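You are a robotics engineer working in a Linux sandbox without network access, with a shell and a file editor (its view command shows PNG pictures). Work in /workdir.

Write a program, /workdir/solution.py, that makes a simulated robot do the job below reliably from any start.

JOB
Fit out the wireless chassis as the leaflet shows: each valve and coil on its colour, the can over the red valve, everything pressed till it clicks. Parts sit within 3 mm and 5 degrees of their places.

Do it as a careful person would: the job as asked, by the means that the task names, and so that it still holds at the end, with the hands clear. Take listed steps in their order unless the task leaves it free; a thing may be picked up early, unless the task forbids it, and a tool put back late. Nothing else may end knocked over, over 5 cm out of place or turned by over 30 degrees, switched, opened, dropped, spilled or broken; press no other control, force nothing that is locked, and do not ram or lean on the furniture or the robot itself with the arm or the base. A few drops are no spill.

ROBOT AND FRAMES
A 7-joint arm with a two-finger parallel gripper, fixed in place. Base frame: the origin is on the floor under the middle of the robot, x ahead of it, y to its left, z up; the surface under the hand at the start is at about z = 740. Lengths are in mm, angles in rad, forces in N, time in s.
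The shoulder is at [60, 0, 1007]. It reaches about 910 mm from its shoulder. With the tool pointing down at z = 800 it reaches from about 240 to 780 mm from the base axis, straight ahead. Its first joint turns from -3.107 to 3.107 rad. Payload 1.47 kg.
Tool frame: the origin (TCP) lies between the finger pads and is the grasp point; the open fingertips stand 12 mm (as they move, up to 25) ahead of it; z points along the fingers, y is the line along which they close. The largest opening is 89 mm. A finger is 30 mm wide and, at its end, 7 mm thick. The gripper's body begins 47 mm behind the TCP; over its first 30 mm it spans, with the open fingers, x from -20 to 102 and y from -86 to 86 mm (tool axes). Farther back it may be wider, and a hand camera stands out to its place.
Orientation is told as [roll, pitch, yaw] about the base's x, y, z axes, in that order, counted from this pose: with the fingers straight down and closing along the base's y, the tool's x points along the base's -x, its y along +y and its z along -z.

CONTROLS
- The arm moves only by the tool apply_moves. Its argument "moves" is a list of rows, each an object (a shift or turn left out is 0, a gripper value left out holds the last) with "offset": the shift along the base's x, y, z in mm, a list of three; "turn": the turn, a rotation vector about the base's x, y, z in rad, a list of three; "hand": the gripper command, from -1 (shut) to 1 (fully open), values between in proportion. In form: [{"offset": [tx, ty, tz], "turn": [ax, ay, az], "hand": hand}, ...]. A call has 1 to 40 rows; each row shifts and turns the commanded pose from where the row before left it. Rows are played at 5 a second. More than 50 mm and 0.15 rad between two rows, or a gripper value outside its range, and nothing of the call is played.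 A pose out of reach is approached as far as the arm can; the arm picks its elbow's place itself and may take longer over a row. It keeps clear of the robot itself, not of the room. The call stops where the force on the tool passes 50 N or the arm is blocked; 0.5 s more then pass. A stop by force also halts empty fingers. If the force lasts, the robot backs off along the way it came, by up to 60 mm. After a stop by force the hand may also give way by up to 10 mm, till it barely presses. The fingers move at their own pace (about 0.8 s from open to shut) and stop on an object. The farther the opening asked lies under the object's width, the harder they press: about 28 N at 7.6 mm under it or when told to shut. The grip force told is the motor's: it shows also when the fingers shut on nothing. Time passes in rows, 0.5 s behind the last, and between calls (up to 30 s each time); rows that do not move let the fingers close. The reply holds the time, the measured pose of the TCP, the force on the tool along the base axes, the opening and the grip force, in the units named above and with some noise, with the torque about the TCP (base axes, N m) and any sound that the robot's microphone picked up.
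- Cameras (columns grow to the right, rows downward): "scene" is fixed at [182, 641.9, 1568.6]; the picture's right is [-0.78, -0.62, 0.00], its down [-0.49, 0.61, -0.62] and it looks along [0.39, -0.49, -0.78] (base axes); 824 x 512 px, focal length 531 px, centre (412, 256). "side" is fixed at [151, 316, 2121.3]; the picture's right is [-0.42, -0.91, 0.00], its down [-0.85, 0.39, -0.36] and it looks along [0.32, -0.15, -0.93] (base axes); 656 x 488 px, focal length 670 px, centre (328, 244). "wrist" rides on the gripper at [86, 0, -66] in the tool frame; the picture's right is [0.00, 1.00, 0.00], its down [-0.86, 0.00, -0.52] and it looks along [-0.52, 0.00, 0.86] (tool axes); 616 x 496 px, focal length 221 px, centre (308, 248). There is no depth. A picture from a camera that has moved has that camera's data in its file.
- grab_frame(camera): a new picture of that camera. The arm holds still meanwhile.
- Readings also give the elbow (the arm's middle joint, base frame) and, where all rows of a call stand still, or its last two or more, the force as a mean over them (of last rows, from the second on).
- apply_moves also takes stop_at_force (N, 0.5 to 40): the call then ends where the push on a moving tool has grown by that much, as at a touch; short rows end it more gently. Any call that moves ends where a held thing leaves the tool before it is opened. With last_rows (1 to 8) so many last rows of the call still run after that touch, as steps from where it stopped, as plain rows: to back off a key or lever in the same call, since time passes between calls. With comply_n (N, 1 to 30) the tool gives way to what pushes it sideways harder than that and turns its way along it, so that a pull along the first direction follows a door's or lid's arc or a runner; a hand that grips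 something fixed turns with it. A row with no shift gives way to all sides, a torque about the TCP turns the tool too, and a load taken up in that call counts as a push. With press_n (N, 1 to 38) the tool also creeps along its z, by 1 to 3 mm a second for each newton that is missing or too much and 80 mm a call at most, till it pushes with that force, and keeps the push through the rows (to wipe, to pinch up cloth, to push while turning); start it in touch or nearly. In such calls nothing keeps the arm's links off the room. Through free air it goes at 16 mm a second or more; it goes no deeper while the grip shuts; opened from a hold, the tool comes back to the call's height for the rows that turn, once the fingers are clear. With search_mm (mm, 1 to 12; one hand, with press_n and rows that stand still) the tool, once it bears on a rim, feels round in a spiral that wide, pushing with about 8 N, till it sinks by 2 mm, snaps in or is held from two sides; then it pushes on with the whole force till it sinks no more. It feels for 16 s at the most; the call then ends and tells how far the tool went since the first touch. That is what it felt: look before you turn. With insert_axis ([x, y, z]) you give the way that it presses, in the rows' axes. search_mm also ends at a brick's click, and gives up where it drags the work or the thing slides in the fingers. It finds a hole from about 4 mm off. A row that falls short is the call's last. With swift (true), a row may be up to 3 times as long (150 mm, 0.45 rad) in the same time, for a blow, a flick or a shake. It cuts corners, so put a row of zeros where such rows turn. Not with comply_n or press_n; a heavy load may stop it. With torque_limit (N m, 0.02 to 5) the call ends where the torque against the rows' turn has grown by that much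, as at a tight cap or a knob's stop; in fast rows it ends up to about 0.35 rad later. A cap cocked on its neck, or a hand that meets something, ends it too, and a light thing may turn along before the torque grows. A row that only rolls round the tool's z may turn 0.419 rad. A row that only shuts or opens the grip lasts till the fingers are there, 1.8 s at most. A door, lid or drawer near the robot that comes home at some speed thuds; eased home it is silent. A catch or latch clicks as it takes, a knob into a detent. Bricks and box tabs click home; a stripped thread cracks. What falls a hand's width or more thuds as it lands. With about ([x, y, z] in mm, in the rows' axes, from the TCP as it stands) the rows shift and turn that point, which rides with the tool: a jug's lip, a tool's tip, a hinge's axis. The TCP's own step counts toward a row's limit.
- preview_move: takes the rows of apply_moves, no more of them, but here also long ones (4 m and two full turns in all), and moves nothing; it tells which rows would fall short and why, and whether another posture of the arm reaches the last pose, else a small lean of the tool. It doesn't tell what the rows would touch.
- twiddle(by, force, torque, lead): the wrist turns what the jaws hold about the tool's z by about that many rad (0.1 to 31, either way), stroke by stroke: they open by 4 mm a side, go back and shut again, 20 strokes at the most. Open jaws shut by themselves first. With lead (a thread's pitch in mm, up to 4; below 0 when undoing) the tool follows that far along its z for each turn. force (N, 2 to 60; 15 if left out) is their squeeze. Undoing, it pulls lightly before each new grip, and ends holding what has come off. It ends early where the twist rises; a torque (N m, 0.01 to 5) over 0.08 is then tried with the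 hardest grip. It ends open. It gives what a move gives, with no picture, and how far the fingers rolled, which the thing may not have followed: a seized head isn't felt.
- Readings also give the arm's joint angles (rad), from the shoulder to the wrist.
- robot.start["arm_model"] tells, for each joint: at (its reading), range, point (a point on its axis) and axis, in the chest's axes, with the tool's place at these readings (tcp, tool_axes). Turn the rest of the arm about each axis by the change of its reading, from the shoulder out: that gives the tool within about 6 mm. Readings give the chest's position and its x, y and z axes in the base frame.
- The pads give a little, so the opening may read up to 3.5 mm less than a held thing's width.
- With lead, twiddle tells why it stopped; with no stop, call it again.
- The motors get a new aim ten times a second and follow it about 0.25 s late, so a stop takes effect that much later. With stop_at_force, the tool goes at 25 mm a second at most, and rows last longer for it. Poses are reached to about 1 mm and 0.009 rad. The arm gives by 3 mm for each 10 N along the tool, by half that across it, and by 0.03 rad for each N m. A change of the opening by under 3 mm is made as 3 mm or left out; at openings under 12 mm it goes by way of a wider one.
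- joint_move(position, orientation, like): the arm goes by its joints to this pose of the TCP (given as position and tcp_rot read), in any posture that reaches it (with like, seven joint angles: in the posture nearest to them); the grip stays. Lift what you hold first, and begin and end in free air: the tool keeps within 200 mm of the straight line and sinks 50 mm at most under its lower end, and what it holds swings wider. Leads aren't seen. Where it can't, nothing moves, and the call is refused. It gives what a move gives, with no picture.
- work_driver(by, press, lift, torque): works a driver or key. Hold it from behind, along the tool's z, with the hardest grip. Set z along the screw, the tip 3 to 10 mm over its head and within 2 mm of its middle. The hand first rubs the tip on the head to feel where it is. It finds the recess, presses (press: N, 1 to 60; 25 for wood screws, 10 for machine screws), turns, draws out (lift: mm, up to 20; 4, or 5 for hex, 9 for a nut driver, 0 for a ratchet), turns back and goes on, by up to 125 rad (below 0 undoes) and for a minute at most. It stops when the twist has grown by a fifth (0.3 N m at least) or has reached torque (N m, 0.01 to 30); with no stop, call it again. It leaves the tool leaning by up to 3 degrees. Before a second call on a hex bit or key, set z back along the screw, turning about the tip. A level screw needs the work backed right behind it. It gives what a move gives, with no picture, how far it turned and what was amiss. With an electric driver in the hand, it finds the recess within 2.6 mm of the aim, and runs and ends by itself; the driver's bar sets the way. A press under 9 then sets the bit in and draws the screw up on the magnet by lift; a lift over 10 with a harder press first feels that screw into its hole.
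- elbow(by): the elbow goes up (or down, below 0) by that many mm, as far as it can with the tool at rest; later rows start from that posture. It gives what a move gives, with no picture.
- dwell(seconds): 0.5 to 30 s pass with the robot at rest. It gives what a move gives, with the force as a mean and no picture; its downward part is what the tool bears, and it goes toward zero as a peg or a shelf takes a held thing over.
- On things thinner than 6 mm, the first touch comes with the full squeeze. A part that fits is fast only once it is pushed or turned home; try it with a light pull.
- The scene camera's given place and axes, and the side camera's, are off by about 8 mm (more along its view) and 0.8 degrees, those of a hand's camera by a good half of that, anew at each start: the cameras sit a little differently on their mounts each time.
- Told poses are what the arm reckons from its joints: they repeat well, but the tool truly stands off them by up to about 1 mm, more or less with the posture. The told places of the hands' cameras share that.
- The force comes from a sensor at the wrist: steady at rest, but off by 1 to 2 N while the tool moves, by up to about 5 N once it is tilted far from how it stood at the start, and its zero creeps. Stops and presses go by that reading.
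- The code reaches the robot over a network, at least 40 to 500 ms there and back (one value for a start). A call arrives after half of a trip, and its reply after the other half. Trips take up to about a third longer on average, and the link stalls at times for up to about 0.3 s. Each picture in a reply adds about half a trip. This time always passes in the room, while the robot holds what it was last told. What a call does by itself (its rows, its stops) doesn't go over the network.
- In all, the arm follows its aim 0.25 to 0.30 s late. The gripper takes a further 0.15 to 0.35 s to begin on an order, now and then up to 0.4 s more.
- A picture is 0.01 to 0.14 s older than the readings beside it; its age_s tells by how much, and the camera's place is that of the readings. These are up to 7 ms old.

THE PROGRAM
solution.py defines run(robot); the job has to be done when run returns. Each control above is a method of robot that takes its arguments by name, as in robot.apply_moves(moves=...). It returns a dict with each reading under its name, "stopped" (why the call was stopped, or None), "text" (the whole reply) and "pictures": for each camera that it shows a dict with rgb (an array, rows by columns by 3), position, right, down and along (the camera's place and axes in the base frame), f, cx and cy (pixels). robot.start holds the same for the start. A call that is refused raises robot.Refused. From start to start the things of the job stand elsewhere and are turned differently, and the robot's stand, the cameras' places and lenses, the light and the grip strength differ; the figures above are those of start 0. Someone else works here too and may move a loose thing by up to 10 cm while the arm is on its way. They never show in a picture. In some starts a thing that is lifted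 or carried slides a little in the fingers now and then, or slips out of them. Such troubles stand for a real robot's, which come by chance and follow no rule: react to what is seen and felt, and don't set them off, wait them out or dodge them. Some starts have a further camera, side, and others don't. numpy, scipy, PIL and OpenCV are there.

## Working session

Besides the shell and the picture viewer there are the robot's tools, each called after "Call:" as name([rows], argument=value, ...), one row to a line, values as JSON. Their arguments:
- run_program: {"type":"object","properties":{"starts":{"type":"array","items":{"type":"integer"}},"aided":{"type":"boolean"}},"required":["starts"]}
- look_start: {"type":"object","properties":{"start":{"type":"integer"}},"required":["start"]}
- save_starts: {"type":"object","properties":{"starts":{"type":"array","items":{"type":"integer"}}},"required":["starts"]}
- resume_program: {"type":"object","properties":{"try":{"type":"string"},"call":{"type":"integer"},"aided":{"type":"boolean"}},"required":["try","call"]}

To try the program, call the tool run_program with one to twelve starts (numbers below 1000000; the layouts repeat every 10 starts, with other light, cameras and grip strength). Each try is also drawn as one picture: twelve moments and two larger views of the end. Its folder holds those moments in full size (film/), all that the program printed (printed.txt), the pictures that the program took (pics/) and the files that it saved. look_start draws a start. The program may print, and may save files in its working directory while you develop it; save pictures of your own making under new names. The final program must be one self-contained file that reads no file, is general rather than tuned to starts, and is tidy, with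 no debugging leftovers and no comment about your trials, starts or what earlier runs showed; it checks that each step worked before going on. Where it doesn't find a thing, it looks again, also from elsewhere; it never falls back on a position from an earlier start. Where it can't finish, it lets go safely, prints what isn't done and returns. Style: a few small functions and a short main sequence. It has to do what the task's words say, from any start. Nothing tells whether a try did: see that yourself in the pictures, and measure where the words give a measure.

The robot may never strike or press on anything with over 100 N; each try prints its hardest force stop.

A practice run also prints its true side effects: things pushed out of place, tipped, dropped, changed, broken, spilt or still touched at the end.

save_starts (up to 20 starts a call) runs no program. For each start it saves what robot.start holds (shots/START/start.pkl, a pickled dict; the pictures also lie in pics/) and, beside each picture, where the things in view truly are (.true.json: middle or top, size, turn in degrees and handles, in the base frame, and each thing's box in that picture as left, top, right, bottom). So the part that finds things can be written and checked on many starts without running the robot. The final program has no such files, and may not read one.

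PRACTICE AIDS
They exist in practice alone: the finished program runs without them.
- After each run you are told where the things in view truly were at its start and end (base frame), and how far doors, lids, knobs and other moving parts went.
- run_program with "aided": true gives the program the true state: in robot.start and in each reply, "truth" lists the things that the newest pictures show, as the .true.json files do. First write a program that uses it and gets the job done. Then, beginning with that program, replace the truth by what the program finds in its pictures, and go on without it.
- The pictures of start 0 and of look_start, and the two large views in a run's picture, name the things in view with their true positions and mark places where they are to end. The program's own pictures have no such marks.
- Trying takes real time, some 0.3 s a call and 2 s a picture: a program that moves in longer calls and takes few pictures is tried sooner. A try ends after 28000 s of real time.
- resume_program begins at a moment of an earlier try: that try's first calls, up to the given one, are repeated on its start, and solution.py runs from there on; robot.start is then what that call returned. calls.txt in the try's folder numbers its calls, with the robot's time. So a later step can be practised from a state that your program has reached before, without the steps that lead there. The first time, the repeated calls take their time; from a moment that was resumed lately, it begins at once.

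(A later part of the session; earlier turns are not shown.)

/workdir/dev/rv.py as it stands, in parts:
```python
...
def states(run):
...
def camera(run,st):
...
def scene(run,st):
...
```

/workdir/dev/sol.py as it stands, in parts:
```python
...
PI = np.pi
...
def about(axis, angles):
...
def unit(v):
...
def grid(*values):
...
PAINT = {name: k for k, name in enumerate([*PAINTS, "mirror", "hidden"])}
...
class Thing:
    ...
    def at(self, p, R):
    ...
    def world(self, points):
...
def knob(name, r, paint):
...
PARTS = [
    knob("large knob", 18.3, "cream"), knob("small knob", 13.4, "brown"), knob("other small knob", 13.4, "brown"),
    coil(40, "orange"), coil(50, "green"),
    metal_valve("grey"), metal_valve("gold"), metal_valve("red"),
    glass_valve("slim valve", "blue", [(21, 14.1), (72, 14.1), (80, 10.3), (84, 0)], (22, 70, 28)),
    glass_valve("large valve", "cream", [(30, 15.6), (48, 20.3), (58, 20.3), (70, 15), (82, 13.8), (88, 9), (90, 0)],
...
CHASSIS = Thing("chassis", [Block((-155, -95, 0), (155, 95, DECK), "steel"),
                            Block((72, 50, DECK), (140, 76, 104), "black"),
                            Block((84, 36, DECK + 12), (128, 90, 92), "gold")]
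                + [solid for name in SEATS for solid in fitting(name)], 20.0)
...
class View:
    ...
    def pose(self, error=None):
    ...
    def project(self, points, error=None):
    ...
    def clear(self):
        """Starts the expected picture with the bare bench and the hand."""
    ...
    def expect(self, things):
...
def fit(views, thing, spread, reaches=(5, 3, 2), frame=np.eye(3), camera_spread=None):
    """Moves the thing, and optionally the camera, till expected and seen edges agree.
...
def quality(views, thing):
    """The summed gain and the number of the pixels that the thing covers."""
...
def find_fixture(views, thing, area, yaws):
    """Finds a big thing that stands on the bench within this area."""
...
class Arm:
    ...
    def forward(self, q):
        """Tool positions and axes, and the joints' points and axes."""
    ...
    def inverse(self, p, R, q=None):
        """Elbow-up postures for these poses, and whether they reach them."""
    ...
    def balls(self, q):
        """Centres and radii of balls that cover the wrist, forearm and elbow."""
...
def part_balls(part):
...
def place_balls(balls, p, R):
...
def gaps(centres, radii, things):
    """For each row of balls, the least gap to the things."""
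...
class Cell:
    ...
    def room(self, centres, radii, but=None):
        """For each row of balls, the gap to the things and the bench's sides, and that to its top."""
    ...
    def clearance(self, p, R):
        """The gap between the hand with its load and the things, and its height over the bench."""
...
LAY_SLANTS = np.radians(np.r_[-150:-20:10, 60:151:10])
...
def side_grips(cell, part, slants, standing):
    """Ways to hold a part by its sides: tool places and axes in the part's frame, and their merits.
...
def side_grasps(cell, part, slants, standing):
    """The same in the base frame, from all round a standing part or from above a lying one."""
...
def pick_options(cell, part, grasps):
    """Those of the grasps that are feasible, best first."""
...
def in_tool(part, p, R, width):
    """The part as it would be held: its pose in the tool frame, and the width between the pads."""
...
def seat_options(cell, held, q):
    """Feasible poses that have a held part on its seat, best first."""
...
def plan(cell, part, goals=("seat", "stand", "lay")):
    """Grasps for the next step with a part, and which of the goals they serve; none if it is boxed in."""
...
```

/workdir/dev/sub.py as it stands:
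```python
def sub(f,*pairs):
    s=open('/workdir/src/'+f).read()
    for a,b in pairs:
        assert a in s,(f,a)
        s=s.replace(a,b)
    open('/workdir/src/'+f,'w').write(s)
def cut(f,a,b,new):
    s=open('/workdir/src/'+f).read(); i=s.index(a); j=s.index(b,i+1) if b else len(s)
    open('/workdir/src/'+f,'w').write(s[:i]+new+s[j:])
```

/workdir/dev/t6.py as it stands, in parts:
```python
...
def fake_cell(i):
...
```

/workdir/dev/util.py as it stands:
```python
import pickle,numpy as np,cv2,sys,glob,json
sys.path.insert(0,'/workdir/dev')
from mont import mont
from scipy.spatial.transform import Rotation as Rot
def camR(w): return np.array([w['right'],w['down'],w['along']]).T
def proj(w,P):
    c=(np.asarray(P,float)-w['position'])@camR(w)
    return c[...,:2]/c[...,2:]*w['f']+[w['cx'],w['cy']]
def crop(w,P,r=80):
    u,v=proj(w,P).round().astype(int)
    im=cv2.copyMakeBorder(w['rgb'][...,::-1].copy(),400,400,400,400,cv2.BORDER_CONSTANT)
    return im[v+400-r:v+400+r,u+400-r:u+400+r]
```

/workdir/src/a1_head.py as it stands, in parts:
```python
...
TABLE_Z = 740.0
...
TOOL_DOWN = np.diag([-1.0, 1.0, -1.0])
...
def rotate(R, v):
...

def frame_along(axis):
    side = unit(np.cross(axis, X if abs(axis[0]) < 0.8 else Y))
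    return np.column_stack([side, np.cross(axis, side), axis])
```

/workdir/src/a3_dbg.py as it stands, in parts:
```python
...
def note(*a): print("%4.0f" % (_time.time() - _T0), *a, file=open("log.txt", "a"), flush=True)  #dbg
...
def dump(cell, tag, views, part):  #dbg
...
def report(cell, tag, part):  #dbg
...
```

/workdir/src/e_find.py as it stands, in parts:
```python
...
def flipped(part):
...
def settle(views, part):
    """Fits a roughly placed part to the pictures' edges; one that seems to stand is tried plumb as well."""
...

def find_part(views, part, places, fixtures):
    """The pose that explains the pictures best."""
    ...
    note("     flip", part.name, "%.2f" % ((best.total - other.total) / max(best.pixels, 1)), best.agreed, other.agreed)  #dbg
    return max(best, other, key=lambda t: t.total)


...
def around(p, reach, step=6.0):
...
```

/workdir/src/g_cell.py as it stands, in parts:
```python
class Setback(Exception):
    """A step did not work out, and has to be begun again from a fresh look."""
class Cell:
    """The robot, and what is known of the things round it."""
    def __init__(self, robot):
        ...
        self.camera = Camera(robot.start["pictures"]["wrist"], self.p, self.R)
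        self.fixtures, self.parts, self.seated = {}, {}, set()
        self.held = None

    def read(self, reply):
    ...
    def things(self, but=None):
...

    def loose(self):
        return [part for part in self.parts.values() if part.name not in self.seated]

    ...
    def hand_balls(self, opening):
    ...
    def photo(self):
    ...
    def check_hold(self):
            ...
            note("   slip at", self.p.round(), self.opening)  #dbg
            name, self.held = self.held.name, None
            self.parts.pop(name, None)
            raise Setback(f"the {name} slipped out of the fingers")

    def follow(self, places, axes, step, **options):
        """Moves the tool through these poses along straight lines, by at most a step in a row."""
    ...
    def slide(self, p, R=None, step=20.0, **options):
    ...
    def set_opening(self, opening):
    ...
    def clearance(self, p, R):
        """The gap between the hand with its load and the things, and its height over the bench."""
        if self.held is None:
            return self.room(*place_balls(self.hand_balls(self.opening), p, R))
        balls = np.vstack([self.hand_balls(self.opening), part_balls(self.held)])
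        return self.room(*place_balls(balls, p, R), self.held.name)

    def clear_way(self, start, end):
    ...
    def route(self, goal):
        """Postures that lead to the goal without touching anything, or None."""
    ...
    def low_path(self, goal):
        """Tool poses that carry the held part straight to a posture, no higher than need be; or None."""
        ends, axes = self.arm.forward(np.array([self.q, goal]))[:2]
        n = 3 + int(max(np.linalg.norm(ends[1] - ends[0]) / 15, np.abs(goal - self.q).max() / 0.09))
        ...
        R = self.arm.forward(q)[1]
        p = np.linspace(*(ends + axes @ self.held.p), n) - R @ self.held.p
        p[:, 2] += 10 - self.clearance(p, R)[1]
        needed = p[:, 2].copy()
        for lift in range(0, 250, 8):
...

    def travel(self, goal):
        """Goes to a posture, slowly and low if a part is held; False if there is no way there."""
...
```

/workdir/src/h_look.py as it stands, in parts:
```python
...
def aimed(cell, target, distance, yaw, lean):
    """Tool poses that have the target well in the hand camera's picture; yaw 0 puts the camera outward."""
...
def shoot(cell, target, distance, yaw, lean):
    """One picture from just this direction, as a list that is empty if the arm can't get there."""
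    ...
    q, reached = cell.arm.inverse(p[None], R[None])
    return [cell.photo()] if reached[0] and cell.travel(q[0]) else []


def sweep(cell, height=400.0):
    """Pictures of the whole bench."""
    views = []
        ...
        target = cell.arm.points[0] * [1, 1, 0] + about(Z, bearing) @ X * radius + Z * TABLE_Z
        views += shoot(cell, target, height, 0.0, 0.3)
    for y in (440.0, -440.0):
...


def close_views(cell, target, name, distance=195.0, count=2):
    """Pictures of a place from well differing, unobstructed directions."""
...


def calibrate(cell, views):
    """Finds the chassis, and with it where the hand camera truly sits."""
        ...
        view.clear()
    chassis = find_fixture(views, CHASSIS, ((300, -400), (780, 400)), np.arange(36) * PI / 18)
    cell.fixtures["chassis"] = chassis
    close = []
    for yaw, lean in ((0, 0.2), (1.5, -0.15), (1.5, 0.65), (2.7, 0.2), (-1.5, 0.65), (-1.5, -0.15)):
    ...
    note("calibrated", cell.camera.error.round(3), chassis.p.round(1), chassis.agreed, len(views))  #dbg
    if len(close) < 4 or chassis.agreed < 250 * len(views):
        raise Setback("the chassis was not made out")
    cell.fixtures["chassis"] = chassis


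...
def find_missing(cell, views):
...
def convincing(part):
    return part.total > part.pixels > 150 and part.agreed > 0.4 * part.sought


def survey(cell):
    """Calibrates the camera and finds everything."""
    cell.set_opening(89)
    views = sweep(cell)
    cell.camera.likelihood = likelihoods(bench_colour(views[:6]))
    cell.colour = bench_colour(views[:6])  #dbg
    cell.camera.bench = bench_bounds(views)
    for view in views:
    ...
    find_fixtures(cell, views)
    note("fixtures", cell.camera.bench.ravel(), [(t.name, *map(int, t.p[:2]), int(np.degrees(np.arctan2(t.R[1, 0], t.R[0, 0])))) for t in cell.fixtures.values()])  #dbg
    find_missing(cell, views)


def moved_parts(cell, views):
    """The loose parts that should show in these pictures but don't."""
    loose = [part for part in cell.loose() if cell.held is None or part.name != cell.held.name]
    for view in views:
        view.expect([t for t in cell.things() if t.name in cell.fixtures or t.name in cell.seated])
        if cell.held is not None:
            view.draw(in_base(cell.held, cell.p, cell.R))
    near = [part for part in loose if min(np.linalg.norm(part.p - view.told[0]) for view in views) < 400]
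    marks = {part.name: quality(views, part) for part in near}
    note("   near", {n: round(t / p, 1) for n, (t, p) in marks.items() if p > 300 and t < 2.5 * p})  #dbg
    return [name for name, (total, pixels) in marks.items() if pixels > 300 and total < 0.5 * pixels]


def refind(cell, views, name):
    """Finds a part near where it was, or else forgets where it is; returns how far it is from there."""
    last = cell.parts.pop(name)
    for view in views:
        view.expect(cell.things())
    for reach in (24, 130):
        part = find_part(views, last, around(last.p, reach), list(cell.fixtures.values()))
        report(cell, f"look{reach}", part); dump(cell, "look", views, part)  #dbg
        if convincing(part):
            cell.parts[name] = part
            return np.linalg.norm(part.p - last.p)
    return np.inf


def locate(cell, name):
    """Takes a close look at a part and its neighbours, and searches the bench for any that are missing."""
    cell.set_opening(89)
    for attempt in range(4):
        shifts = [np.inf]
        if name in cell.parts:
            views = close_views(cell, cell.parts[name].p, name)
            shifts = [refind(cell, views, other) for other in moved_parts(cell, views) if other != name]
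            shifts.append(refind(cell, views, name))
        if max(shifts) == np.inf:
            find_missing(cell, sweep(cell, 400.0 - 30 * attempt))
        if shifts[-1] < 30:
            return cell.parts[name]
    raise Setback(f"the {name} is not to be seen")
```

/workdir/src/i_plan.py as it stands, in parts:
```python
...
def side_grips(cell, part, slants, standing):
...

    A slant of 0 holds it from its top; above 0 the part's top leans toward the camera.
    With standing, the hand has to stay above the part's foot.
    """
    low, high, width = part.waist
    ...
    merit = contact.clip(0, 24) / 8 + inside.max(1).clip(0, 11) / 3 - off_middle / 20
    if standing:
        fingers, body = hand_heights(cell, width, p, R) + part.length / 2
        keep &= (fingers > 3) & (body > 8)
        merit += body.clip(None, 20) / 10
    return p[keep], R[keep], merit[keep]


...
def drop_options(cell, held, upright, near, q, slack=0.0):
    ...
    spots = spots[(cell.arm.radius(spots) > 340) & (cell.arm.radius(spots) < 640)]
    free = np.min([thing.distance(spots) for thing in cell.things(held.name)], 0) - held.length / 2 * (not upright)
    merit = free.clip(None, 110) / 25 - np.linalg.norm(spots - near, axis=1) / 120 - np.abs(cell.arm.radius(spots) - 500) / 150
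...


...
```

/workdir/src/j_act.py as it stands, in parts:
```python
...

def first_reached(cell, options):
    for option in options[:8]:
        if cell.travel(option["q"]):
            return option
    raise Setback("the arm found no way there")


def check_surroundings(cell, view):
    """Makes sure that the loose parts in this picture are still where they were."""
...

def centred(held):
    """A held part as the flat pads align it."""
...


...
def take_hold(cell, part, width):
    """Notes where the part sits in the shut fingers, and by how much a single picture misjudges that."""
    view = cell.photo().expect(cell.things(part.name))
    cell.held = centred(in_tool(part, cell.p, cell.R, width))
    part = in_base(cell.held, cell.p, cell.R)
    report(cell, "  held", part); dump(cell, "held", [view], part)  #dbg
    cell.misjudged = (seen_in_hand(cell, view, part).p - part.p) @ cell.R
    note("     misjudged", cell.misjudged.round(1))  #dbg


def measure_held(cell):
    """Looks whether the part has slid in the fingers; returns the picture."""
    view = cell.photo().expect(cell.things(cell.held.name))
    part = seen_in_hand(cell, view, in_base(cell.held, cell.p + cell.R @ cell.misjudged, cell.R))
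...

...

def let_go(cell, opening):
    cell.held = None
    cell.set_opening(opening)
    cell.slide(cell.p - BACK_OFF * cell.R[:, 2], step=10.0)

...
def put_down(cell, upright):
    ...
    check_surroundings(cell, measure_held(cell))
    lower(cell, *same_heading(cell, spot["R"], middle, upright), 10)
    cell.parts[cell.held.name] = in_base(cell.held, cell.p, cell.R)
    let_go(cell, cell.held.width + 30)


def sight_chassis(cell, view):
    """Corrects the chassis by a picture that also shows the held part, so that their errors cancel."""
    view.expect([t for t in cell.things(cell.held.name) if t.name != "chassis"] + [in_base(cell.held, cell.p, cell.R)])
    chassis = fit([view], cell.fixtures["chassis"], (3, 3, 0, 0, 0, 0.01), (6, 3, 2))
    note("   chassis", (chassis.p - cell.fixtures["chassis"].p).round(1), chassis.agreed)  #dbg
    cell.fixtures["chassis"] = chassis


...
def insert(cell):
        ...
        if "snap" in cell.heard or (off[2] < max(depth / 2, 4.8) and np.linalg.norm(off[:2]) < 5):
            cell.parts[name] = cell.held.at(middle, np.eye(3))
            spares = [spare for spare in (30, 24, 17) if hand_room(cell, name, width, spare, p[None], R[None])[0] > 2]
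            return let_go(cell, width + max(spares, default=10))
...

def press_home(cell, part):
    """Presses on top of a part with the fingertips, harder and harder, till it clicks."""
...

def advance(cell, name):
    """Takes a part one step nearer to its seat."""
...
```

```bash
cd /workdir/dev && cat > k2.py <<'E'
from rv import *
def shades(views,knob):
    out=[]
    for view in views:
        for sign in (-1,1):
            pts=grid(np.arange(-9,10.),np.arange(-9,10.),[sign*knob.length/2]); r=np.hypot(*pts[:,:2].T)
            facing=sign*knob.R[:,2]@unit(view.pose()[0]-knob.world(pts[180]))
            if facing>0.25:
                u,v=view.project(knob.world(pts))[0].round().astype(int).clip(0,view.size-1).T
                g=view.rgb[v,u].sum(-1)
                out.append((round(float(facing),2),round(float(g[r<5].min()/np.median(g[(r>5.5)&(r<9)])),2)))
    return out
res={}
for d in sorted(glob.glob('/workdir/runs/0[01]*_start*/states.pkl'))[-14:]:
    run=d.split('/')[-2]
    try: S=[s for s in states(run) if 'knob' in s['part'][0] and s['tag']=='look']
    except Exception as e: continue
    for st in S:
        try: V,things,part=scene(run,st)
        except Exception: continue
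        t=min([t for t in st['truth'] if 'knob' in t['name']] or [dict(centre=[0,0,0],tilt=-1)],key=lambda t:np.linalg.norm(part.p-t['centre']))
        if np.linalg.norm(part.p-t['centre'])<4: res.setdefault((part.name[-10:],round(t['tilt']/90)),[]).extend(shades(V,part))
for k,v in res.items(): print(k,sorted(s for f,s in v)[:14],len(v), v if k[1]==1 else '')
E
python3 k2.py; grep fixtures ../runs/010_start7/log.txt; cat > k3.py <<'E'
from t6 import *
cell=fake_cell(17)
q=np.array([[-1.756,0.922,0.782,2.585,0.15,-1.267,-0.648]]); p,R=cell.arm.forward(q)[:2]
q=cell.arm.inverse(p-65*R[:,:,2]-17*Z,R,q)[0]; cell.opening=89
for qq in (np.array([[-1.756,0.922,0.782,2.585,0.15,-1.267,-0.648]]),q):
  p,R=cell.arm.forward(qq)[:2]; print(qq.round(2),p.round(),cell.clearance(p,R),cell.room(*cell.arm.balls(qq)),cell.arm.balls(qq)[0].round()[0,[0,-1]],cell.camera.bench)
cell=fake_cell(13)
for P in PARTS[:2]:
  for nm,R,z in (('down',about(X,PI),750),('lie',about(Y,PI/2),740+P.radius)):
   for xy in ((391,331),(600,250),(720,200)):
    part=P.at([*xy,z],R); cell.parts={part.name:part}
    g=side_grasps(cell,part,LAY_SLANTS,False); o=pick_options(cell,part,g)
    opts,goal=plan(cell,part); sl=lambda b:int(np.degrees(np.arctan2(*(in_tool(part,b['p'],b['R'],0).R[[0,2],2]*[1,-1]))).round())
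    print(P.name,nm,xy,len(g[0]),len(o),sorted({sl(b) for b in o}),goal,[sl(b) for b in opts])
E
python3 k3.py
```

```text
('large knob', 0) [0.96, 0.96, 0.96, 0.97, 0.97, 0.97, 0.97, 0.98, 0.98, 0.98, 0.98, 0.98, 0.99, 0.99] 26 
('small knob', 0) [0.88, 0.91, 0.91, 0.91, 0.91, 0.92, 0.92, 0.93, 0.93, 0.93, 0.93, 0.93, 0.93, 0.94] 56 
('large knob', 1) [0.61, 0.75] 2 [(0.26, 0.75), (0.44, 0.61)]
('large knob', 2) [0.14, 0.14, 0.22, 0.22, 0.22, 0.23, 0.24, 0.25, 0.27, 0.29, 0.31, 0.34, 0.34, 0.35] 14 
  81 fixtures [ 210. -710. 1070.  600.] [('leaflet', 891, -66, -87), ('loudspeaker', 965, 452, -77), ('rack', 610, -294, 79), ('chassis', 498, -13, -2)]
[[-1.76  0.92  0.78  2.58  0.15 -1.27 -0.65]] [[ 321. -434.  800.]] (array([266.07938082]), array([41.41857499])) (array([354.27861227]), array([65.8435158])) [[ 237. -199.  864.]
 [  49. -258. 1154.]] [[ 210. -700.]
 [ 930.  610.]]
[[-1.02  0.62  0.02  2.79  0.03 -1.35 -0.  ]] [[ 293. -385.  814.]] (array([315.53787941]), array([55.2655032])) (array([435.90871956]), array([66.10615137])) [[ 165. -166.  864.]
 [ 171. -181. 1215.]] [[ 210. -700.]
 [ 930.  610.]]
large knob down (391, 331) 25320 564 [-150, -140, -130, -120, 140, 150] None []
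large knob down (600, 250) 25320 461 [-150, -140, -130, -120, 140, 150] None []
large knob down (720, 200) 25320 384 [-150, -140, -130, -120, 140, 150] None []
large knob lie (391, 331) 10550 594 [-130, -120, -110, -100, -90, -80, -70, -60, -50, -40, -30, 60, 70, 80, 90, 100, 110, 120, 130, 140, 150] stand [58, 54, 62, 58]
large knob lie (600, 250) 10550 542 [-130, -120, -110, -100, -90, -80, -70, 70, 80, 90, 100, 110, 120, 130, 140, 150] lay [90, 90, -90, -90]
large knob lie (720, 200) 10550 380 [-120, -110, -100, -90, 80, 90, 100, 110, 120, 130] lay [90, 90, -90, -90]
small knob down (391, 331) 25320 564 [-150, -140, -130, -120, 140, 150] None []
small knob down (600, 250) 25320 470 [-150, -140, -130, -120, 140, 150] None []
small knob down (720, 200) 25320 384 [-150, -140, -130, -120, 140, 150] None []
small knob lie (391, 331) 10550 464 [-130, -120, -110, -100, -90, -80, -70, -60, -50, -40, -30, 60, 70, 80, 90, 100, 110, 120, 130, 140, 150] lay [90, 90, -90, -90]
small knob lie (600, 250) 10550 342 [-130, -120, -110, -100, -90, -80, -70, 70, 80, 90, 100, 110, 120, 130, 140, 150] lay [90, 90, -90, -90]
small knob lie (720, 200) 10550 190 [-110, -100, -90, 90, 100, 110, 120, 130] lay [90, 90, -90, -90]
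```

```bash
cd /workdir/dev && cat > e1.py <<'E'
from sub import *
cut('a1_head.py','\n\ndef frame_along',None,'')
sub('e_find.py',('''    return max(best, other, key=lambda t: t.total)
''','''    best = max(best, other, key=lambda t: t.total)
    return settle(views, flipped(best)) if "knob" in part.name and bore_on_top(views, best) else best
'''),('''def find_part(views''','''def bore_on_top(views, knob):
    """Whether the faces of a knob show that it is the other way round: only its foot has a dark middle."""
    face = grid(*[np.arange(-9.0, 10.0)] * 2, [0])
    radius, vote = np.linalg.norm(face, axis=1), 0.0
    for view, side in itertools.product(views, (-1, 1)):
        points = knob.world(face + side * knob.length / 2 * Z)
        pixel, depth = view.project(points)
        u, v = pixel.round().astype(int).clip(0, view.size - 1).T
        facing = side * knob.R[:, 2] @ unit(view.pose()[0] - points.mean(0))
        if facing > 0.25 and (depth < view.depth[v, u] + 8).all():
            grey = view.rgb[v, u].sum(-1) + 1
            shade = grey[radius < 5].min() / np.median(grey[(radius > 5.5) & (radius < 9)])
            note("     shade", side, round(facing, 2), round(shade, 2))  #dbg
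            vote += side * facing * (0.82 - shade)
    return vote > 0


def find_part(views'''))
sub('g_cell.py',
('''        self.fixtures, self.parts, self.seated = {}, {}, set()
        self.held = None
''','''        self.fixtures, self.parts, self.seated, self.doubted = {}, {}, set(), set()
        self.held, self.misjudged, self.surveyed = None, np.zeros(3), False
'''),
('''    def loose(self):''','''    def in_sight(self, but=None):
        held = [] if self.held is None or self.held.name == but else [in_base(self.held, self.p, self.R)]
        return self.things(but) + held

    def loose(self):'''),
('''            name, self.held = self.held.name, None
            self.parts.pop(name, None)
''','''            name, self.held = self.held.name, None
'''),
('''        if self.held is None:
            return self.room(*place_balls(self.hand_balls(self.opening), p, R))
        balls = np.vstack([self.hand_balls(self.opening), part_balls(self.held)])
        return self.room(*place_balls(balls, p, R), self.held.name)
''','''        balls = self.hand_balls(self.opening)
        return self.room(*place_balls(balls if self.held is None else np.vstack([balls, part_balls(self.held)]), p, R))
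'''),
('''"""Tool poses that carry the held part straight to a posture, no higher than need be; or None."""
''','''"""Tool poses that lead straight to a posture, no higher than need be; or None."""
        load = np.zeros(3) if self.held is None else self.held.p
'''),
('''np.linspace(*(ends + axes @ self.held.p), n) - R @ self.held.p
        p[:, 2] += 10 - self.clearance(p, R)[1]
''','''np.linspace(*(ends + axes @ load), n) - R @ load
        sink = self.clearance(p, R)[1] - 10
        p[:, 2] -= sink.clip(None, 0) if self.held is None else sink
'''))
cut('g_cell.py','    def travel(self, goal)',None,'''    def go_straight(self, goal):
        path = self.low_path(goal)
        if path is None:
            return False
        self.follow(*path, step=20.0)
        if self.stopped or np.linalg.norm(self.p - path[0][-1]) > 5: note("   straight fell short", self.p.round(), path[0][-1].round(), self.q)  #dbg
        if self.stopped:
            raise Setback("the arm was stopped on its way")
        return np.linalg.norm(self.p - path[0][-1]) < 5

    def go_by_joints(self, goal):
        way = self.route(goal)
        if way is None or self.held: note("   route", way and len(way), self.q)  #dbg
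        for q in way or []:
            p, R = (a[0] for a in self.arm.forward(q[None])[:2])
            angles = Rotation.from_matrix(R @ TOOL_DOWN).as_euler("xyz")
            try:
                self.read(self.robot.joint_move(position=p.tolist(), orientation=angles.tolist(), like=q.tolist()))
            except self.robot.Refused as refusal:
                note("   refused", self.q, q.round(2), refusal)  #dbg
                return False
            self.check_hold()
            if np.linalg.norm(self.p - p) > 8:
                raise Setback("the arm was stopped on its way")
        return way is not None

    def travel(self, goals):
        """Goes to the first of these postures that it finds a way to, low and slowly if a part is held.

        Returns the posture's number, or None.
        """
        ways = (self.go_by_joints, self.go_straight) if self.held is None else (self.go_straight, self.go_by_joints)
        return next((k for way in ways for k, goal in enumerate(goals) if way(goal)), None)
''')
sub('h_look.py',
('''if reached[0] and cell.travel(q[0]) else []''','''if cell.travel(q[reached]) is not None else []'''),
('''def sweep(cell, height=400.0):
    """Pictures of the whole bench."""''','''def sweep(cell, yaw=0.0):
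    """Pictures of the whole bench."""'''),
('shoot(cell, target, height, 0.0, 0.3)','shoot(cell, target, 400.0, yaw, 0.3)'))
cut('h_look.py','def close_views','def calibrate','''def close_views(cell, part):
    """Two pictures of a part from well differing, unobstructed directions that show its ends."""
    distances, yaws, leans = grid([195.0, 255.0], np.radians(np.arange(-150, 151, 30)), np.arange(-0.5, 1.0, 0.2)).T
    p, R, sight = aimed(cell, part.p, distances, yaws, leans)
    q, usable = cell.arm.inverse(p, R)
    usable &= np.min([*cell.clearance(p, R), *cell.room(*cell.arm.balls(q))], 0) > 25
    line = part.p - sight[:, None] * np.arange(25, 160, 15)[:, None]
    cost = distances / 25 + 3 * (gaps(line, 12.0, cell.things(part.name)) < 0) + 6 * (sight[:, 2] + 0.8).clip(0)
    cost += 6 * (0.5 - np.abs(sight @ part.R[:, 2])).clip(0)
    views = []
    for _ in range(2):
        order = [k for k in np.argsort(cost + 0.7 * np.abs(q - cell.q).max(1)) if usable[k]][:10]
        reached = cell.travel(q[order])
        if reached is not None:
            views.append(cell.photo())
            cost += 40 * (sight @ sight[order[reached]] - 0.72).clip(0)
    if not views:
        raise Setback(f"the arm found no way to look at the {part.name}")
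    return views


''')
sub('h_look.py',
('''    chassis = find_fixture(views, CHASSIS, ((300, -400), (780, 400)), np.arange(36) * PI / 18)
    cell.fixtures["chassis"] = chassis
''','''    chassis = find_fixture(views, CHASSIS, ((300, -400), (780, 400)), np.arange(36) * PI / 18)
    place_chassis(cell, chassis)
'''),
('''        raise Setback("the chassis was not made out")
    cell.fixtures["chassis"] = chassis
''','''        raise Setback("the chassis was not made out")
    place_chassis(cell, chassis)
'''),
('''    if len(close) < 4 or chassis.agreed < 250 * len(views):''','''    if len(close) < 4 or chassis.agreed < (250 - 12 * len(cell.seated)) * len(views):'''),
('''def calibrate(''','''def place_chassis(cell, chassis):
    cell.fixtures["chassis"] = chassis
    for name in cell.seated:
        cell.parts[name] = cell.parts[name].at(seat_pose(cell, name)[0], np.eye(3))


def calibrate('''),
('''    return part.total > part.pixels > 150 and part.agreed > 0.4 * part.sought''',
'''    return part.total > part.pixels > 150 and part.agreed > (0.28 if part.paint == PAINT["glass"] else 0.36) * part.sought'''),
('''    cell.set_opening(89)
    views = sweep(cell)
''','''    cell.set_opening(89)
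    views = sweep(cell)
    if len(views) < 5:
        raise Setback("the arm found no way to look over the bench")
'''),
('''cell.fixtures.values()])  #dbg
    find_missing(cell, views)
''','''cell.fixtures.values()])  #dbg
    cell.parts = {name: cell.parts[name] for name in cell.seated}
    find_missing(cell, views)
    cell.surveyed = True
'''))
cut('h_look.py','def moved_parts',None,'''def moved_parts(cell, views):
    """The loose parts that should show in these pictures but don't."""
    for view in views:
        view.expect([thing for thing in cell.in_sight() if thing not in cell.loose()])
    near = [part for part in cell.loose() if min(np.linalg.norm(part.p - view.told[0]) for view in views) < 400]
    marks = {part.name: quality(views, part) for part in near}
    if any(p > 300 and t < 1.0 * p for t, p in marks.values()): note("   near", {n: (round(float(t / p), 1), p) for n, (t, p) in marks.items() if p > 300 and t < 1.0 * p})  #dbg
    return {name for name, (total, pixels) in marks.items() if pixels > 300 and total < 0.5 * pixels}


def refind(cell, views, name):
    """Finds a part near where it was; returns how far it is from there, or inf."""
    last = cell.parts[name]
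    for view in views:
        view.expect(cell.in_sight(name))
    for reach in (24, 130):
        part = find_part(views, last, around(last.p, reach), list(cell.fixtures.values()))
        report(cell, f"look{reach}", part); dump(cell, "look", views, part)  #dbg
        if convincing(part):
            cell.parts[name] = part
            return np.linalg.norm(part.p - last.p)
    return np.inf


def inspect(cell, name):
    """Looks closely at a part till two looks agree; forgets its place if they don't."""
    for _ in range(3):
        views = close_views(cell, cell.parts[name])
        cell.doubted |= moved_parts(cell, views)
        shift = refind(cell, views, name)
        if shift < 20:
            return
        if shift == np.inf:
            break
    del cell.parts[name]


def locate(cell, name):
    """Takes a close look at a part and at those in doubt, and searches the bench for any that are missing."""
    cell.set_opening(89)
    for yaw in (0.0, 0.9, -0.9):
        cell.doubted.add(name)
        checked = set()
        while unchecked := sorted((cell.doubted - checked) & set(cell.parts), key=name.__eq__):
            checked.add(unchecked[0])
            inspect(cell, unchecked[0])
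        cell.doubted.clear()
        part = cell.parts.get(name)
        if len(cell.parts) < len(PARTS):
            find_missing(cell, sweep(cell, yaw))
        if part is not None:
            return part
    raise Setback(f"the {name} is not to be seen")


def check_surroundings(cell, view):
    """Makes sure that none of the loose parts in this picture has turned up in another place."""
    suspects = moved_parts(cell, [view])
    cell.doubted |= suspects
    for name in suspects:
        if 10 < refind(cell, [view], name) < np.inf:
            raise Setback(f"the {name} has moved")
''')
sub('i_plan.py',
('''    With standing, the hand has to stay above the part's foot.
''','''    The hand has to stay above the bench when the part is set down, standing or lying.
'''),
('''    if standing:
        fingers, body = hand_heights(cell, width, p, R) + part.length / 2
        keep &= (fingers > 3) & (body > 8)
        merit += body.clip(None, 20) / 10
''','''    down = about(Y, 0 * slant if standing else -np.sign(slant) * PI / 2)
    fingers, body = hand_heights(cell, width, rotate(down, p), down @ R) + (part.length / 2 if standing else part.radius)
    keep &= (fingers > 3) & (body > 8)
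    merit += body.clip(None, 20) / 10
'''),
('for thing in cell.things(held.name)], 0)','for thing in cell.things(held.name)], 0)'))
cut('j_act.py','def first_reached','def centred','''def first_reached(cell, options):
    reached = cell.travel([option["q"] for option in options[:10]])
    if reached is None:
        raise Setback("the arm found no way there")
    return options[reached]


''')
sub('j_act.py',
('''    cell.held = centred(in_tool(part, cell.p, cell.R, width))
''','''    cell.held = centred(in_tool(cell.parts.pop(part.name), cell.p, cell.R, width))
'''),
('view = cell.photo().expect(cell.things(cell.held.name))','view = cell.photo().expect(cell.things())'),
('''    view = cell.photo()
    check_surroundings(cell, view)
    seen = settle([view.expect(cell.things(part.name))], part)
    report(cell, "before grasp", seen)  #dbg
    if not convincing(seen) or np.linalg.norm(seen.p - part.p) > 7:
        raise Setback(f"the {part.name} has moved")
''','''    check_surroundings(cell, cell.photo())
'''),
('''    lower(cell, *same_heading(cell, spot["R"], middle, upright), 10)
    cell.parts[cell.held.name] = in_base(cell.held, cell.p, cell.R)
    let_go(cell, cell.held.width + 30)
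''','''    if abs(lower(cell, *same_heading(cell, spot["R"], middle, upright), 12)) > 11:
        cell.slide(cell.p + 20 * Z)
        raise Setback(f"the {cell.held.name} did not come down on the bench")
    let_go(cell, cell.held.width + 30)
'''),
('''def let_go(cell, opening):
    cell.held = None
''','''def let_go(cell, opening):
    if cell.held is not None:
        cell.parts[cell.held.name], cell.held = in_base(cell.held, cell.p, cell.R), None
'''),
('''    view.expect([t for t in cell.things(cell.held.name) if t.name != "chassis"] + [in_base(cell.held, cell.p, cell.R)])
    chassis = fit([view], cell''','''    chassis = fit([view.expect(cell.in_sight("chassis"))], cell'''),
('''.round(1), chassis.agreed)  #dbg
    cell.fixtures["chassis"] = chassis
''','''.round(1), chassis.agreed, "%.2f" % (chassis.agreed / max(chassis.sought, 1)))  #dbg
    if chassis.agreed < 0.15 * chassis.sought:
        cell.surveyed = False
        raise Setback("the chassis is not where it was")
    place_chassis(cell, chassis)
'''),
('''            cell.parts[name] = cell.held.at(middle, np.eye(3))
''',''),
('''def press_home(cell, part):''','''def press_home(cell, part):'''))
cut('j_act.py','def advance',None,'''def confirm_seated(cell, name):
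    """Presses a part home unless it has clicked already, and looks whether it has stayed on its seat."""
    part = cell.parts[name] = cell.parts[name].at(seat_pose(cell, name)[0], np.eye(3))
    if "snap" not in cell.heard:
        press_home(cell, part)
    total, pixels = quality([cell.photo().expect(cell.things(name))], part)
    note("  SEATED", name, cell.heard, "q %.1f" % (total / max(pixels, 1)), pixels)  #dbg
    report(cell, "model", part)  #dbg
    if total < 0:
        raise Setback(f"the {name} has not stayed on its seat")
    cell.seated.add(name)


def advance(cell, name):
    """Takes a part one step nearer to its seat; if it is boxed in, moves its nearest neighbour away."""
    part = locate(cell, name)
    options, goal = plan(cell, part)
    note(name, goal)  #dbg
    others = [other for other in cell.loose() if other.name != name and np.linalg.norm(other.p - part.p) < 130]
    if others and not options:
        part = locate(cell, min(others, key=lambda other: np.linalg.norm(other.p - part.p)).name)
        options, goal = plan(cell, part, ("stand", "lay"))
        note("  first", part.name, goal)  #dbg
    if not options:
        raise Setback(f"there is no way to take hold of the {name}")
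    pick_up(cell, part, options)
    if goal == "seat":
        insert(cell)
        confirm_seated(cell, name)
    else:
        put_down(cell, goal == "stand")


def tried(step, cell, *arguments):
    """Runs a step and tells whether it went without a setback."""
    try:
        step(cell, *arguments)
    except Setback as setback:
        note("SETBACK", setback)  #dbg
        print(f"Setback: {setback}.")
        return False
    return True


def set_down_here(cell):
    cell.slide([*cell.p[:2], TABLE_Z], step=2.0, stop_at_force=4)
    let_go(cell, cell.held.width + 20)


def free_hand(cell):
    """Sets down a part that is still held after a setback: on a clear spot if it can, else right below."""
    for step, *arguments in ((put_down, True), (put_down, False), (put_down, False), (set_down_here,)):
        if cell.held is not None:
            tried(step, cell, *arguments)


def fit_part(cell, name):
    """Works on a part till it is seated; repeated setbacks call for a fresh survey."""
    setbacks = 0
    for _ in range(14):
        if not (cell.surveyed or tried(survey, cell)) or not tried(advance, cell, name):
            free_hand(cell)
            setbacks += 1
            cell.surveyed &= setbacks % 4 != 0
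        if name in cell.seated or setbacks > 9:
            break


def withdraw(cell):
    cell.slide(cell.p + 100 * Z)


def run(robot):
    cell = Cell(robot)
    for part in PARTS:
        if cell.held is None and (part.name != "can" or "red valve" in cell.seated):
            fit_part(cell, part.name)
    tried(withdraw, cell)
    undone = [part.name for part in PARTS if part.name not in cell.seated]
    note("END", undone)  #dbg
    print("Not done: " + ", ".join(undone) + "." if undone else "All parts are pressed home.")
''')
E
python3 e1.py && python3 build.py && cat > k4.py <<'E'
from t6 import *
rng=np.random.default_rng(int(sys.argv[1])); names=sys.argv[3:]
def sl(part,b): return int(np.degrees(np.arctan2(*(in_tool(part,b['p'],b['R'],0).R[[0,2],2]*[1,-1]))).round())
for n in range(int(sys.argv[2])):
    i=10+rng.integers(10); cell=fake_cell(i); cell.opening=89
    k=rng.choice([k for k,P in enumerate(PARTS) if not names or any(x in P.name for x in names)]); P=PARTS[k]
    for o in PARTS[:k]: cell.parts[o.name]=o.at(seat_pose(cell,o.name)[0],np.eye(3)); cell.seated.add(o.name)
    while True:
        mode=rng.choice(['lie','lie','up','down'] if 'valve' not in P.name else ['lie'])
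        R={'lie':about(Z,rng.random()*7)@about(Y,PI/2),'up':np.eye(3),'down':about(X,PI)}[mode]
        part=P.at([rng.uniform(240,850),rng.uniform(-600,560),740+(P.radius if mode=='lie' else P.length/2)],R)
        b=part_balls(part); 
        if gaps(b[None,:,:3],b[:,3]*0.8,cell.things(P.name))[0]>0 and cell.arm.radius(part.p)<790: break
    o=f'{i} {P.name} {mode} {part.p[:2].round()} r{cell.arm.radius(part.p):.0f} gap {min(gaps(b[None,:,:3],b[:,3]*0.8,cell.things(P.name))[0],99):.0f}:'
    for step in range(5):
        cell.parts[P.name]=part
        opts,goal=plan(cell,part); o+=f' {goal}'
        if goal in (None,'seat'): break
        b=opts[0]; o+=f'{sl(part,b)}'; held=in_tool(part,b['p'],b['R'],b['width'])
        d=drop_options(cell,held,goal=='stand',part.p*[1,1,0]+740*Z,b['q'],5)[0]; part=in_base(held,d['p'],d['R'])
    print(o,flush=True)
E
export OMP_NUM_THREADS=1 OPENBLAS_NUM_THREADS=1; (timeout 500 python3 k4.py 1 24 knob > /tmp/k1.txt 2>&1 &  timeout 500 python3 k4.py 2 24 coil can valve > /tmp/k2.txt 2>&1; wait); cat /tmp/k1.txt /tmp/k2.txt
```

```text
14 small knob down [ 745. -125.] r696 gap 9: None
16 small knob lie [425. -74.] r372 gap 5: lay80 lay90 lay90 lay90 lay90
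19 large knob lie [400. 270.] r434 gap 53: stand58 seat
14 large knob lie [ 409. -414.] r541 gap 99: stand58 seat
17 large knob down [311. 123.] r279 gap 34: lay-120 stand58 seat
14 other small knob lie [264.  13.] r204 gap 17: lay-70 lay-90 lay-90 lay-90 lay-90
16 other small knob lie [631. 389.] r691 gap 99: lay90 lay90 lay90 lay90 lay90
12 small knob down [551.  -7.] r491 gap 16: None
12 other small knob down [740. 193.] r707 gap 18: None
17 other small knob down [ 357. -505.] r586 gap 99: None
11 large knob down [775. -53.] r717 gap 4: None
16 large knob down [679. 369.] r721 gap 40: lay-120 stand58 seat
10 other small knob lie [630. 334.] r661 gap 51: lay90 lay90 lay-90 lay-90 lay90
19 other small knob lie [255. 181.] r266 gap 99: lay-100 lay-90 lay-90 lay-90 lay-90
14 other small knob down [369. 364.] r478 gap 99: None
13 large knob down [ 349. -140.] r321 gap 99: lay-120 stand58 seat
15 large knob lie [682. 158.] r642 gap 33: stand58 seat
11 small knob down [360. 556.] r631 gap 99: None
10 large knob lie [397. 285.] r442 gap 99: stand58 seat
12 large knob lie [598. 374.] r655 gap 43: stand58 seat
16 other small knob lie [ 413. -236.] r424 gap 25: lay90 lay90 lay90 lay90 lay90
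11 other small knob lie [604. 465.] r715 gap 50: lay90 lay-90 lay90 lay-90 lay90
17 other small knob up [287. -33.] r229 gap 42: stand20 seat
15 large knob lie [420. 383.] r525 gap 34: stand58 seat
18 grey valve lie [ 684. -382.] r732 gap 99: stand62 seat
18 orange coil up [ 583. -426.] r674 gap 99: seat
12 slim valve lie [ 304. -366.] r440 gap 99: stand66 seat
14 gold valve lie [758. 148.] r713 gap 33: stand66 seat
18 gold valve lie [602. 400.] r674 gap 99: stand66 seat
14 green coil lie [614. 362.] r662 gap 99: lay90 stand-35 stand54 stand54 stand54
14 gold valve lie [ 301. -555.] r605 gap 99: stand66 seat
15 slim valve lie [ 488. -372.] r568 gap 31: stand66 seat
19 green coil lie [ 309. -577.] r628 gap 99: lay-100 stand-35 seat
11 large valve lie [547. 487.] r689 gap 99: stand70 seat
18 large valve lie [617. -12.] r557 gap 12: stand70 seat
17 red valve lie [421. 476.] r597 gap 99: stand66 seat
19 grey valve lie [ 421. -589.] r690 gap 99: None
17 red valve lie [275. 539.] r580 gap 99: stand70 seat
18 grey valve lie [ 270. -148.] r257 gap 99: lay-100 lay-90 lay-90 lay-90 lay-90
14 can lie [ 244. -428.] r466 gap 99: stand-35 stand54 stand35 stand20 stand20
19 green coil down [ 614. -269.] r616 gap 2: lay-120 stand-35 seat
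14 slim valve lie [ 276. -357.] r418 gap 99: stand66 seat
19 can up [ 279. -386.] r443 gap 99: seat
10 gold valve lie [272. 533.] r574 gap 99: stand66 seat
18 red valve lie [512. 333.] r562 gap 82: stand66 seat
18 large valve lie [ 723. -129.] r676 gap 12: stand70 seat
18 can lie [267. 424.] r472 gap 99: stand54 seat
16 slim valve lie [ 304. -596.] r644 gap 99: stand58 seat
```

```bash
cd /workdir/dev && cat > k5.py <<'E'
from t6 import *
for i in range(10,20):
    cell=fake_cell(i); cell.opening=89; o=f'{i} y{cell.camera.bench[:,1]} '
    for k,P in enumerate(PARTS):
        part=P.at([450,-400,740+P.length/2],np.eye(3)); p,R,m=side_grips(cell,part,[0.0],True); j=m.argmax()
        held=in_tool(part,part.world(p[j]),R[j],P.waist[2]); cell.parts.pop(P.name)
        so=seat_options(cell,held,cell.q); mid=seat_pose(cell,P.name)[0]
        o+=f' {P.name[:5]} r{cell.arm.radius(mid):.0f}:{len(so)}'
        cell.parts[P.name]=P.at(mid,np.eye(3))
    print(o)
E
python3 k5.py
```

```text
10 y[-590.  690.]  large r441:33 small r465:33 other r441:34 orang r566:26 green r595:33 grey  r511:33 gold  r575:25 red v r535:29 slim  r497:34 large r499:33 can r535:26
11 y[-610.  710.]  large r432:33 small r532:33 other r333:33 orang r451:23 green r581:33 grey  r491:33 gold  r516:25 red v r563:30 slim  r342:33 large r417:33 can r563:26
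12 y[-610.  710.]  large r471:34 small r370:33 other r572:34 orang r515:23 green r387:33 grey  r434:34 gold  r449:27 red v r365:29 slim  r585:33 large r509:33 can r365:25
13 y[-710.  610.]  large r546:33 small r567:33 other r543:34 orang r417:26 green r450:34 grey  r492:34 gold  r431:26 red v r508:30 slim  r488:34 large r483:34 can r508:27
14 y[-660.  650.]  large r412:33 small r318:34 other r509:34 orang r409:23 green r270:0 grey  r350:33 gold  r339:28 red v r278:0 slim  r504:33 large r426:33 can r278:0
15 y[-650.  660.]  large r306:33 small r311:33 other r334:34 orang r435:26 green r443:33 grey  r367:33 gold  r431:25 red v r381:30 slim  r389:33 large r371:33 can r381:27
16 y[-590.  700.]  large r439:33 small r344:34 other r536:33 orang r440:23 green r301:33 grey  r379:33 gold  r369:26 red v r307:30 slim  r533:33 large r455:33 can r307:26
17 y[-700.  610.]  large r443:33 small r343:33 other r543:33 orang r465:24 green r329:33 grey  r393:33 gold  r395:26 red v r321:29 slim  r548:33 large r469:33 can r321:25
18 y[-560.  760.]  large r463:34 small r558:33 other r372:33 orang r410:23 green r548:33 grey  r488:34 gold  r480:28 red v r557:29 slim  r341:33 large r414:33 can r557:25
19 y[-600.  700.]  large r355:33 small r302:34 other r425:33 orang r471:24 green r421:34 grey  r382:33 gold  r439:24 red v r361:30 slim  r469:33 large r421:33 can r361:27
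```

```bash
cd /workdir/dev && cat > k6.py <<'E'
from t6 import *
cell=fake_cell(14); a=cell.arm; print(np.array(cell.robot.start['arm_model']['range']).round(2).tolist())
for z in (760,820,870,930):
  for x in (240,270,300,330,360):
    q,ok=a.inverse(np.array([[x,30.,z]]),TOOL_DOWN[None]); print(x,z,q.round(2)[0],ok[0],end=' | ' if x!=360 and x!=300 else '\n')
E
python3 k6.py; grep -rn "2\.85\|2\.9" kin0.py t5.py t7.py | head -5
```

```text
[[-3.05, 3.05], [-2.02, 2.06], [-3.05, 3.05], [-0.05, 3.16], [-3.05, 3.05], [-1.66, 3.11], [-3.05, 3.05]]
240 760 [ 0.05 -1.87 -0.41  2.85 -0.38  1.68 -2.9 ] False | 270 760 [ 0.2  -1.03 -0.18  2.85 -0.2   0.86 -2.9 ] False | 300 760 [ 0.24 -0.37 -0.17  2.85 -0.14  0.43 -2.9 ] False
330 760 [ 0.26 -0.17 -0.17  2.85 -0.07  0.35 -2.9 ] False | 360 760 [ 0.17 -0.06 -0.08  2.85 -0.01  0.35 -2.9 ] False
240 820 [ 0.22 -1.62 -0.17  2.85 -0.17  1.44 -2.9 ] False | 270 820 [ 0.23 -0.95 -0.15  2.85 -0.15  0.94 -2.9 ] False | 300 820 [ 0.24 -0.62 -0.16  2.85 -0.13  0.74 -2.9 ] False
330 820 [ 0.26 -0.43 -0.17  2.85 -0.12  0.65 -2.9 ] False | 360 820 [ 0.26 -0.3  -0.17  2.82 -0.09  0.61 -2.9 ] False
240 870 [ 0.24 -1.24 -0.09  2.85 -0.09  1.27 -2.9 ] False | 270 870 [ 0.24 -0.96 -0.12  2.85 -0.11  1.07 -2.9 ] False | 300 870 [ 0.25 -0.74 -0.14  2.85 -0.12  0.94 -2.9 ] False
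330 870 [ 0.26 -0.58 -0.16  2.85 -0.11  0.86 -2.9 ] False | 360 870 [ 0.27 -0.45 -0.17  2.76 -0.1   0.82 -2.9 ] False
240 930 [ 0.25 -1.15 -0.07  2.85 -0.07  1.36 -2.9 ] False | 270 930 [ 0.25 -0.98 -0.1   2.85 -0.09  1.24 -2.9 ] False | 300 930 [ 0.26 -0.83 -0.13  2.81 -0.1   1.16 -2.9 ] False
330 930 [ 0.27 -0.69 -0.15  2.74 -0.11  1.09 -2.9 ] False | 360 930 [ 0.28 -0.56 -0.17  2.66 -0.1   1.04 -2.9 ] False
```

```bash
cd /workdir/dev && cat > k6.py <<'E'
from t6 import *
cell=fake_cell(14); a=cell.arm; a.high[3]=3.16
for z in (760,800,870,930):
  for x in (240,270,300,330):
    q,ok=a.inverse(np.array([[x,0.,z]]),(about(Z,PI)@TOOL_DOWN)[None]); print(x,z,q.round(2)[0,[1,3,5]],ok[0],end=' | ' if x!=330 else '\n')
E
python3 k6.py; grep -h refused ../runs/0*/log.txt | cut -c6-130 | awk '{print}' | grep -o '\] \[.*\]' | head -20
```

```text
240 760 [-0.62  3.16  0.49] False | 270 760 [-0.39  3.16  0.37] True | 300 760 [-0.26  3.06  0.34] True | 330 760 [-0.15  2.96  0.34] True
240 800 [-0.91  3.16  0.81] False | 270 800 [-0.65  3.14  0.65] True | 300 800 [-0.48  3.04  0.58] True | 330 800 [-0.34  2.94  0.54] True
240 870 [-1.12  3.1   1.16] True | 270 870 [-0.91  3.03  1.03] True | 300 870 [-0.73  2.95  0.93] True | 330 870 [-0.58  2.86  0.86] True
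240 930 [-1.16  2.94  1.36] True | 270 930 [-0.99  2.88  1.25] True | 300 930 [-0.83  2.82  1.16] True | 330 930 [-0.69  2.74  1.09] True
] [ 0.53  0.19  0.    2.56 -0.71 -0.68  0.3 ]
] [ 0.81  0.28  0.    2.74 -0.26 -0.83  0.04]
] [ 0.99  0.29  0.    2.72 -0.06 -0.82  0.01]
] [-1.01  0.32 -0.    2.7   0.04 -0.9  -0.01]
] [-0.65  0.47 -0.01  2.6   0.41 -1.08 -0.03]
] [-0.8  -0.22  0.02  2.65  0.59 -0.42 -0.42]
] [-1.12  0.37  0.    2.75 -0.07 -1.05  0.  ]
] [-1.01  0.15 -0.    2.76  0.04 -0.92 -0.01]
```

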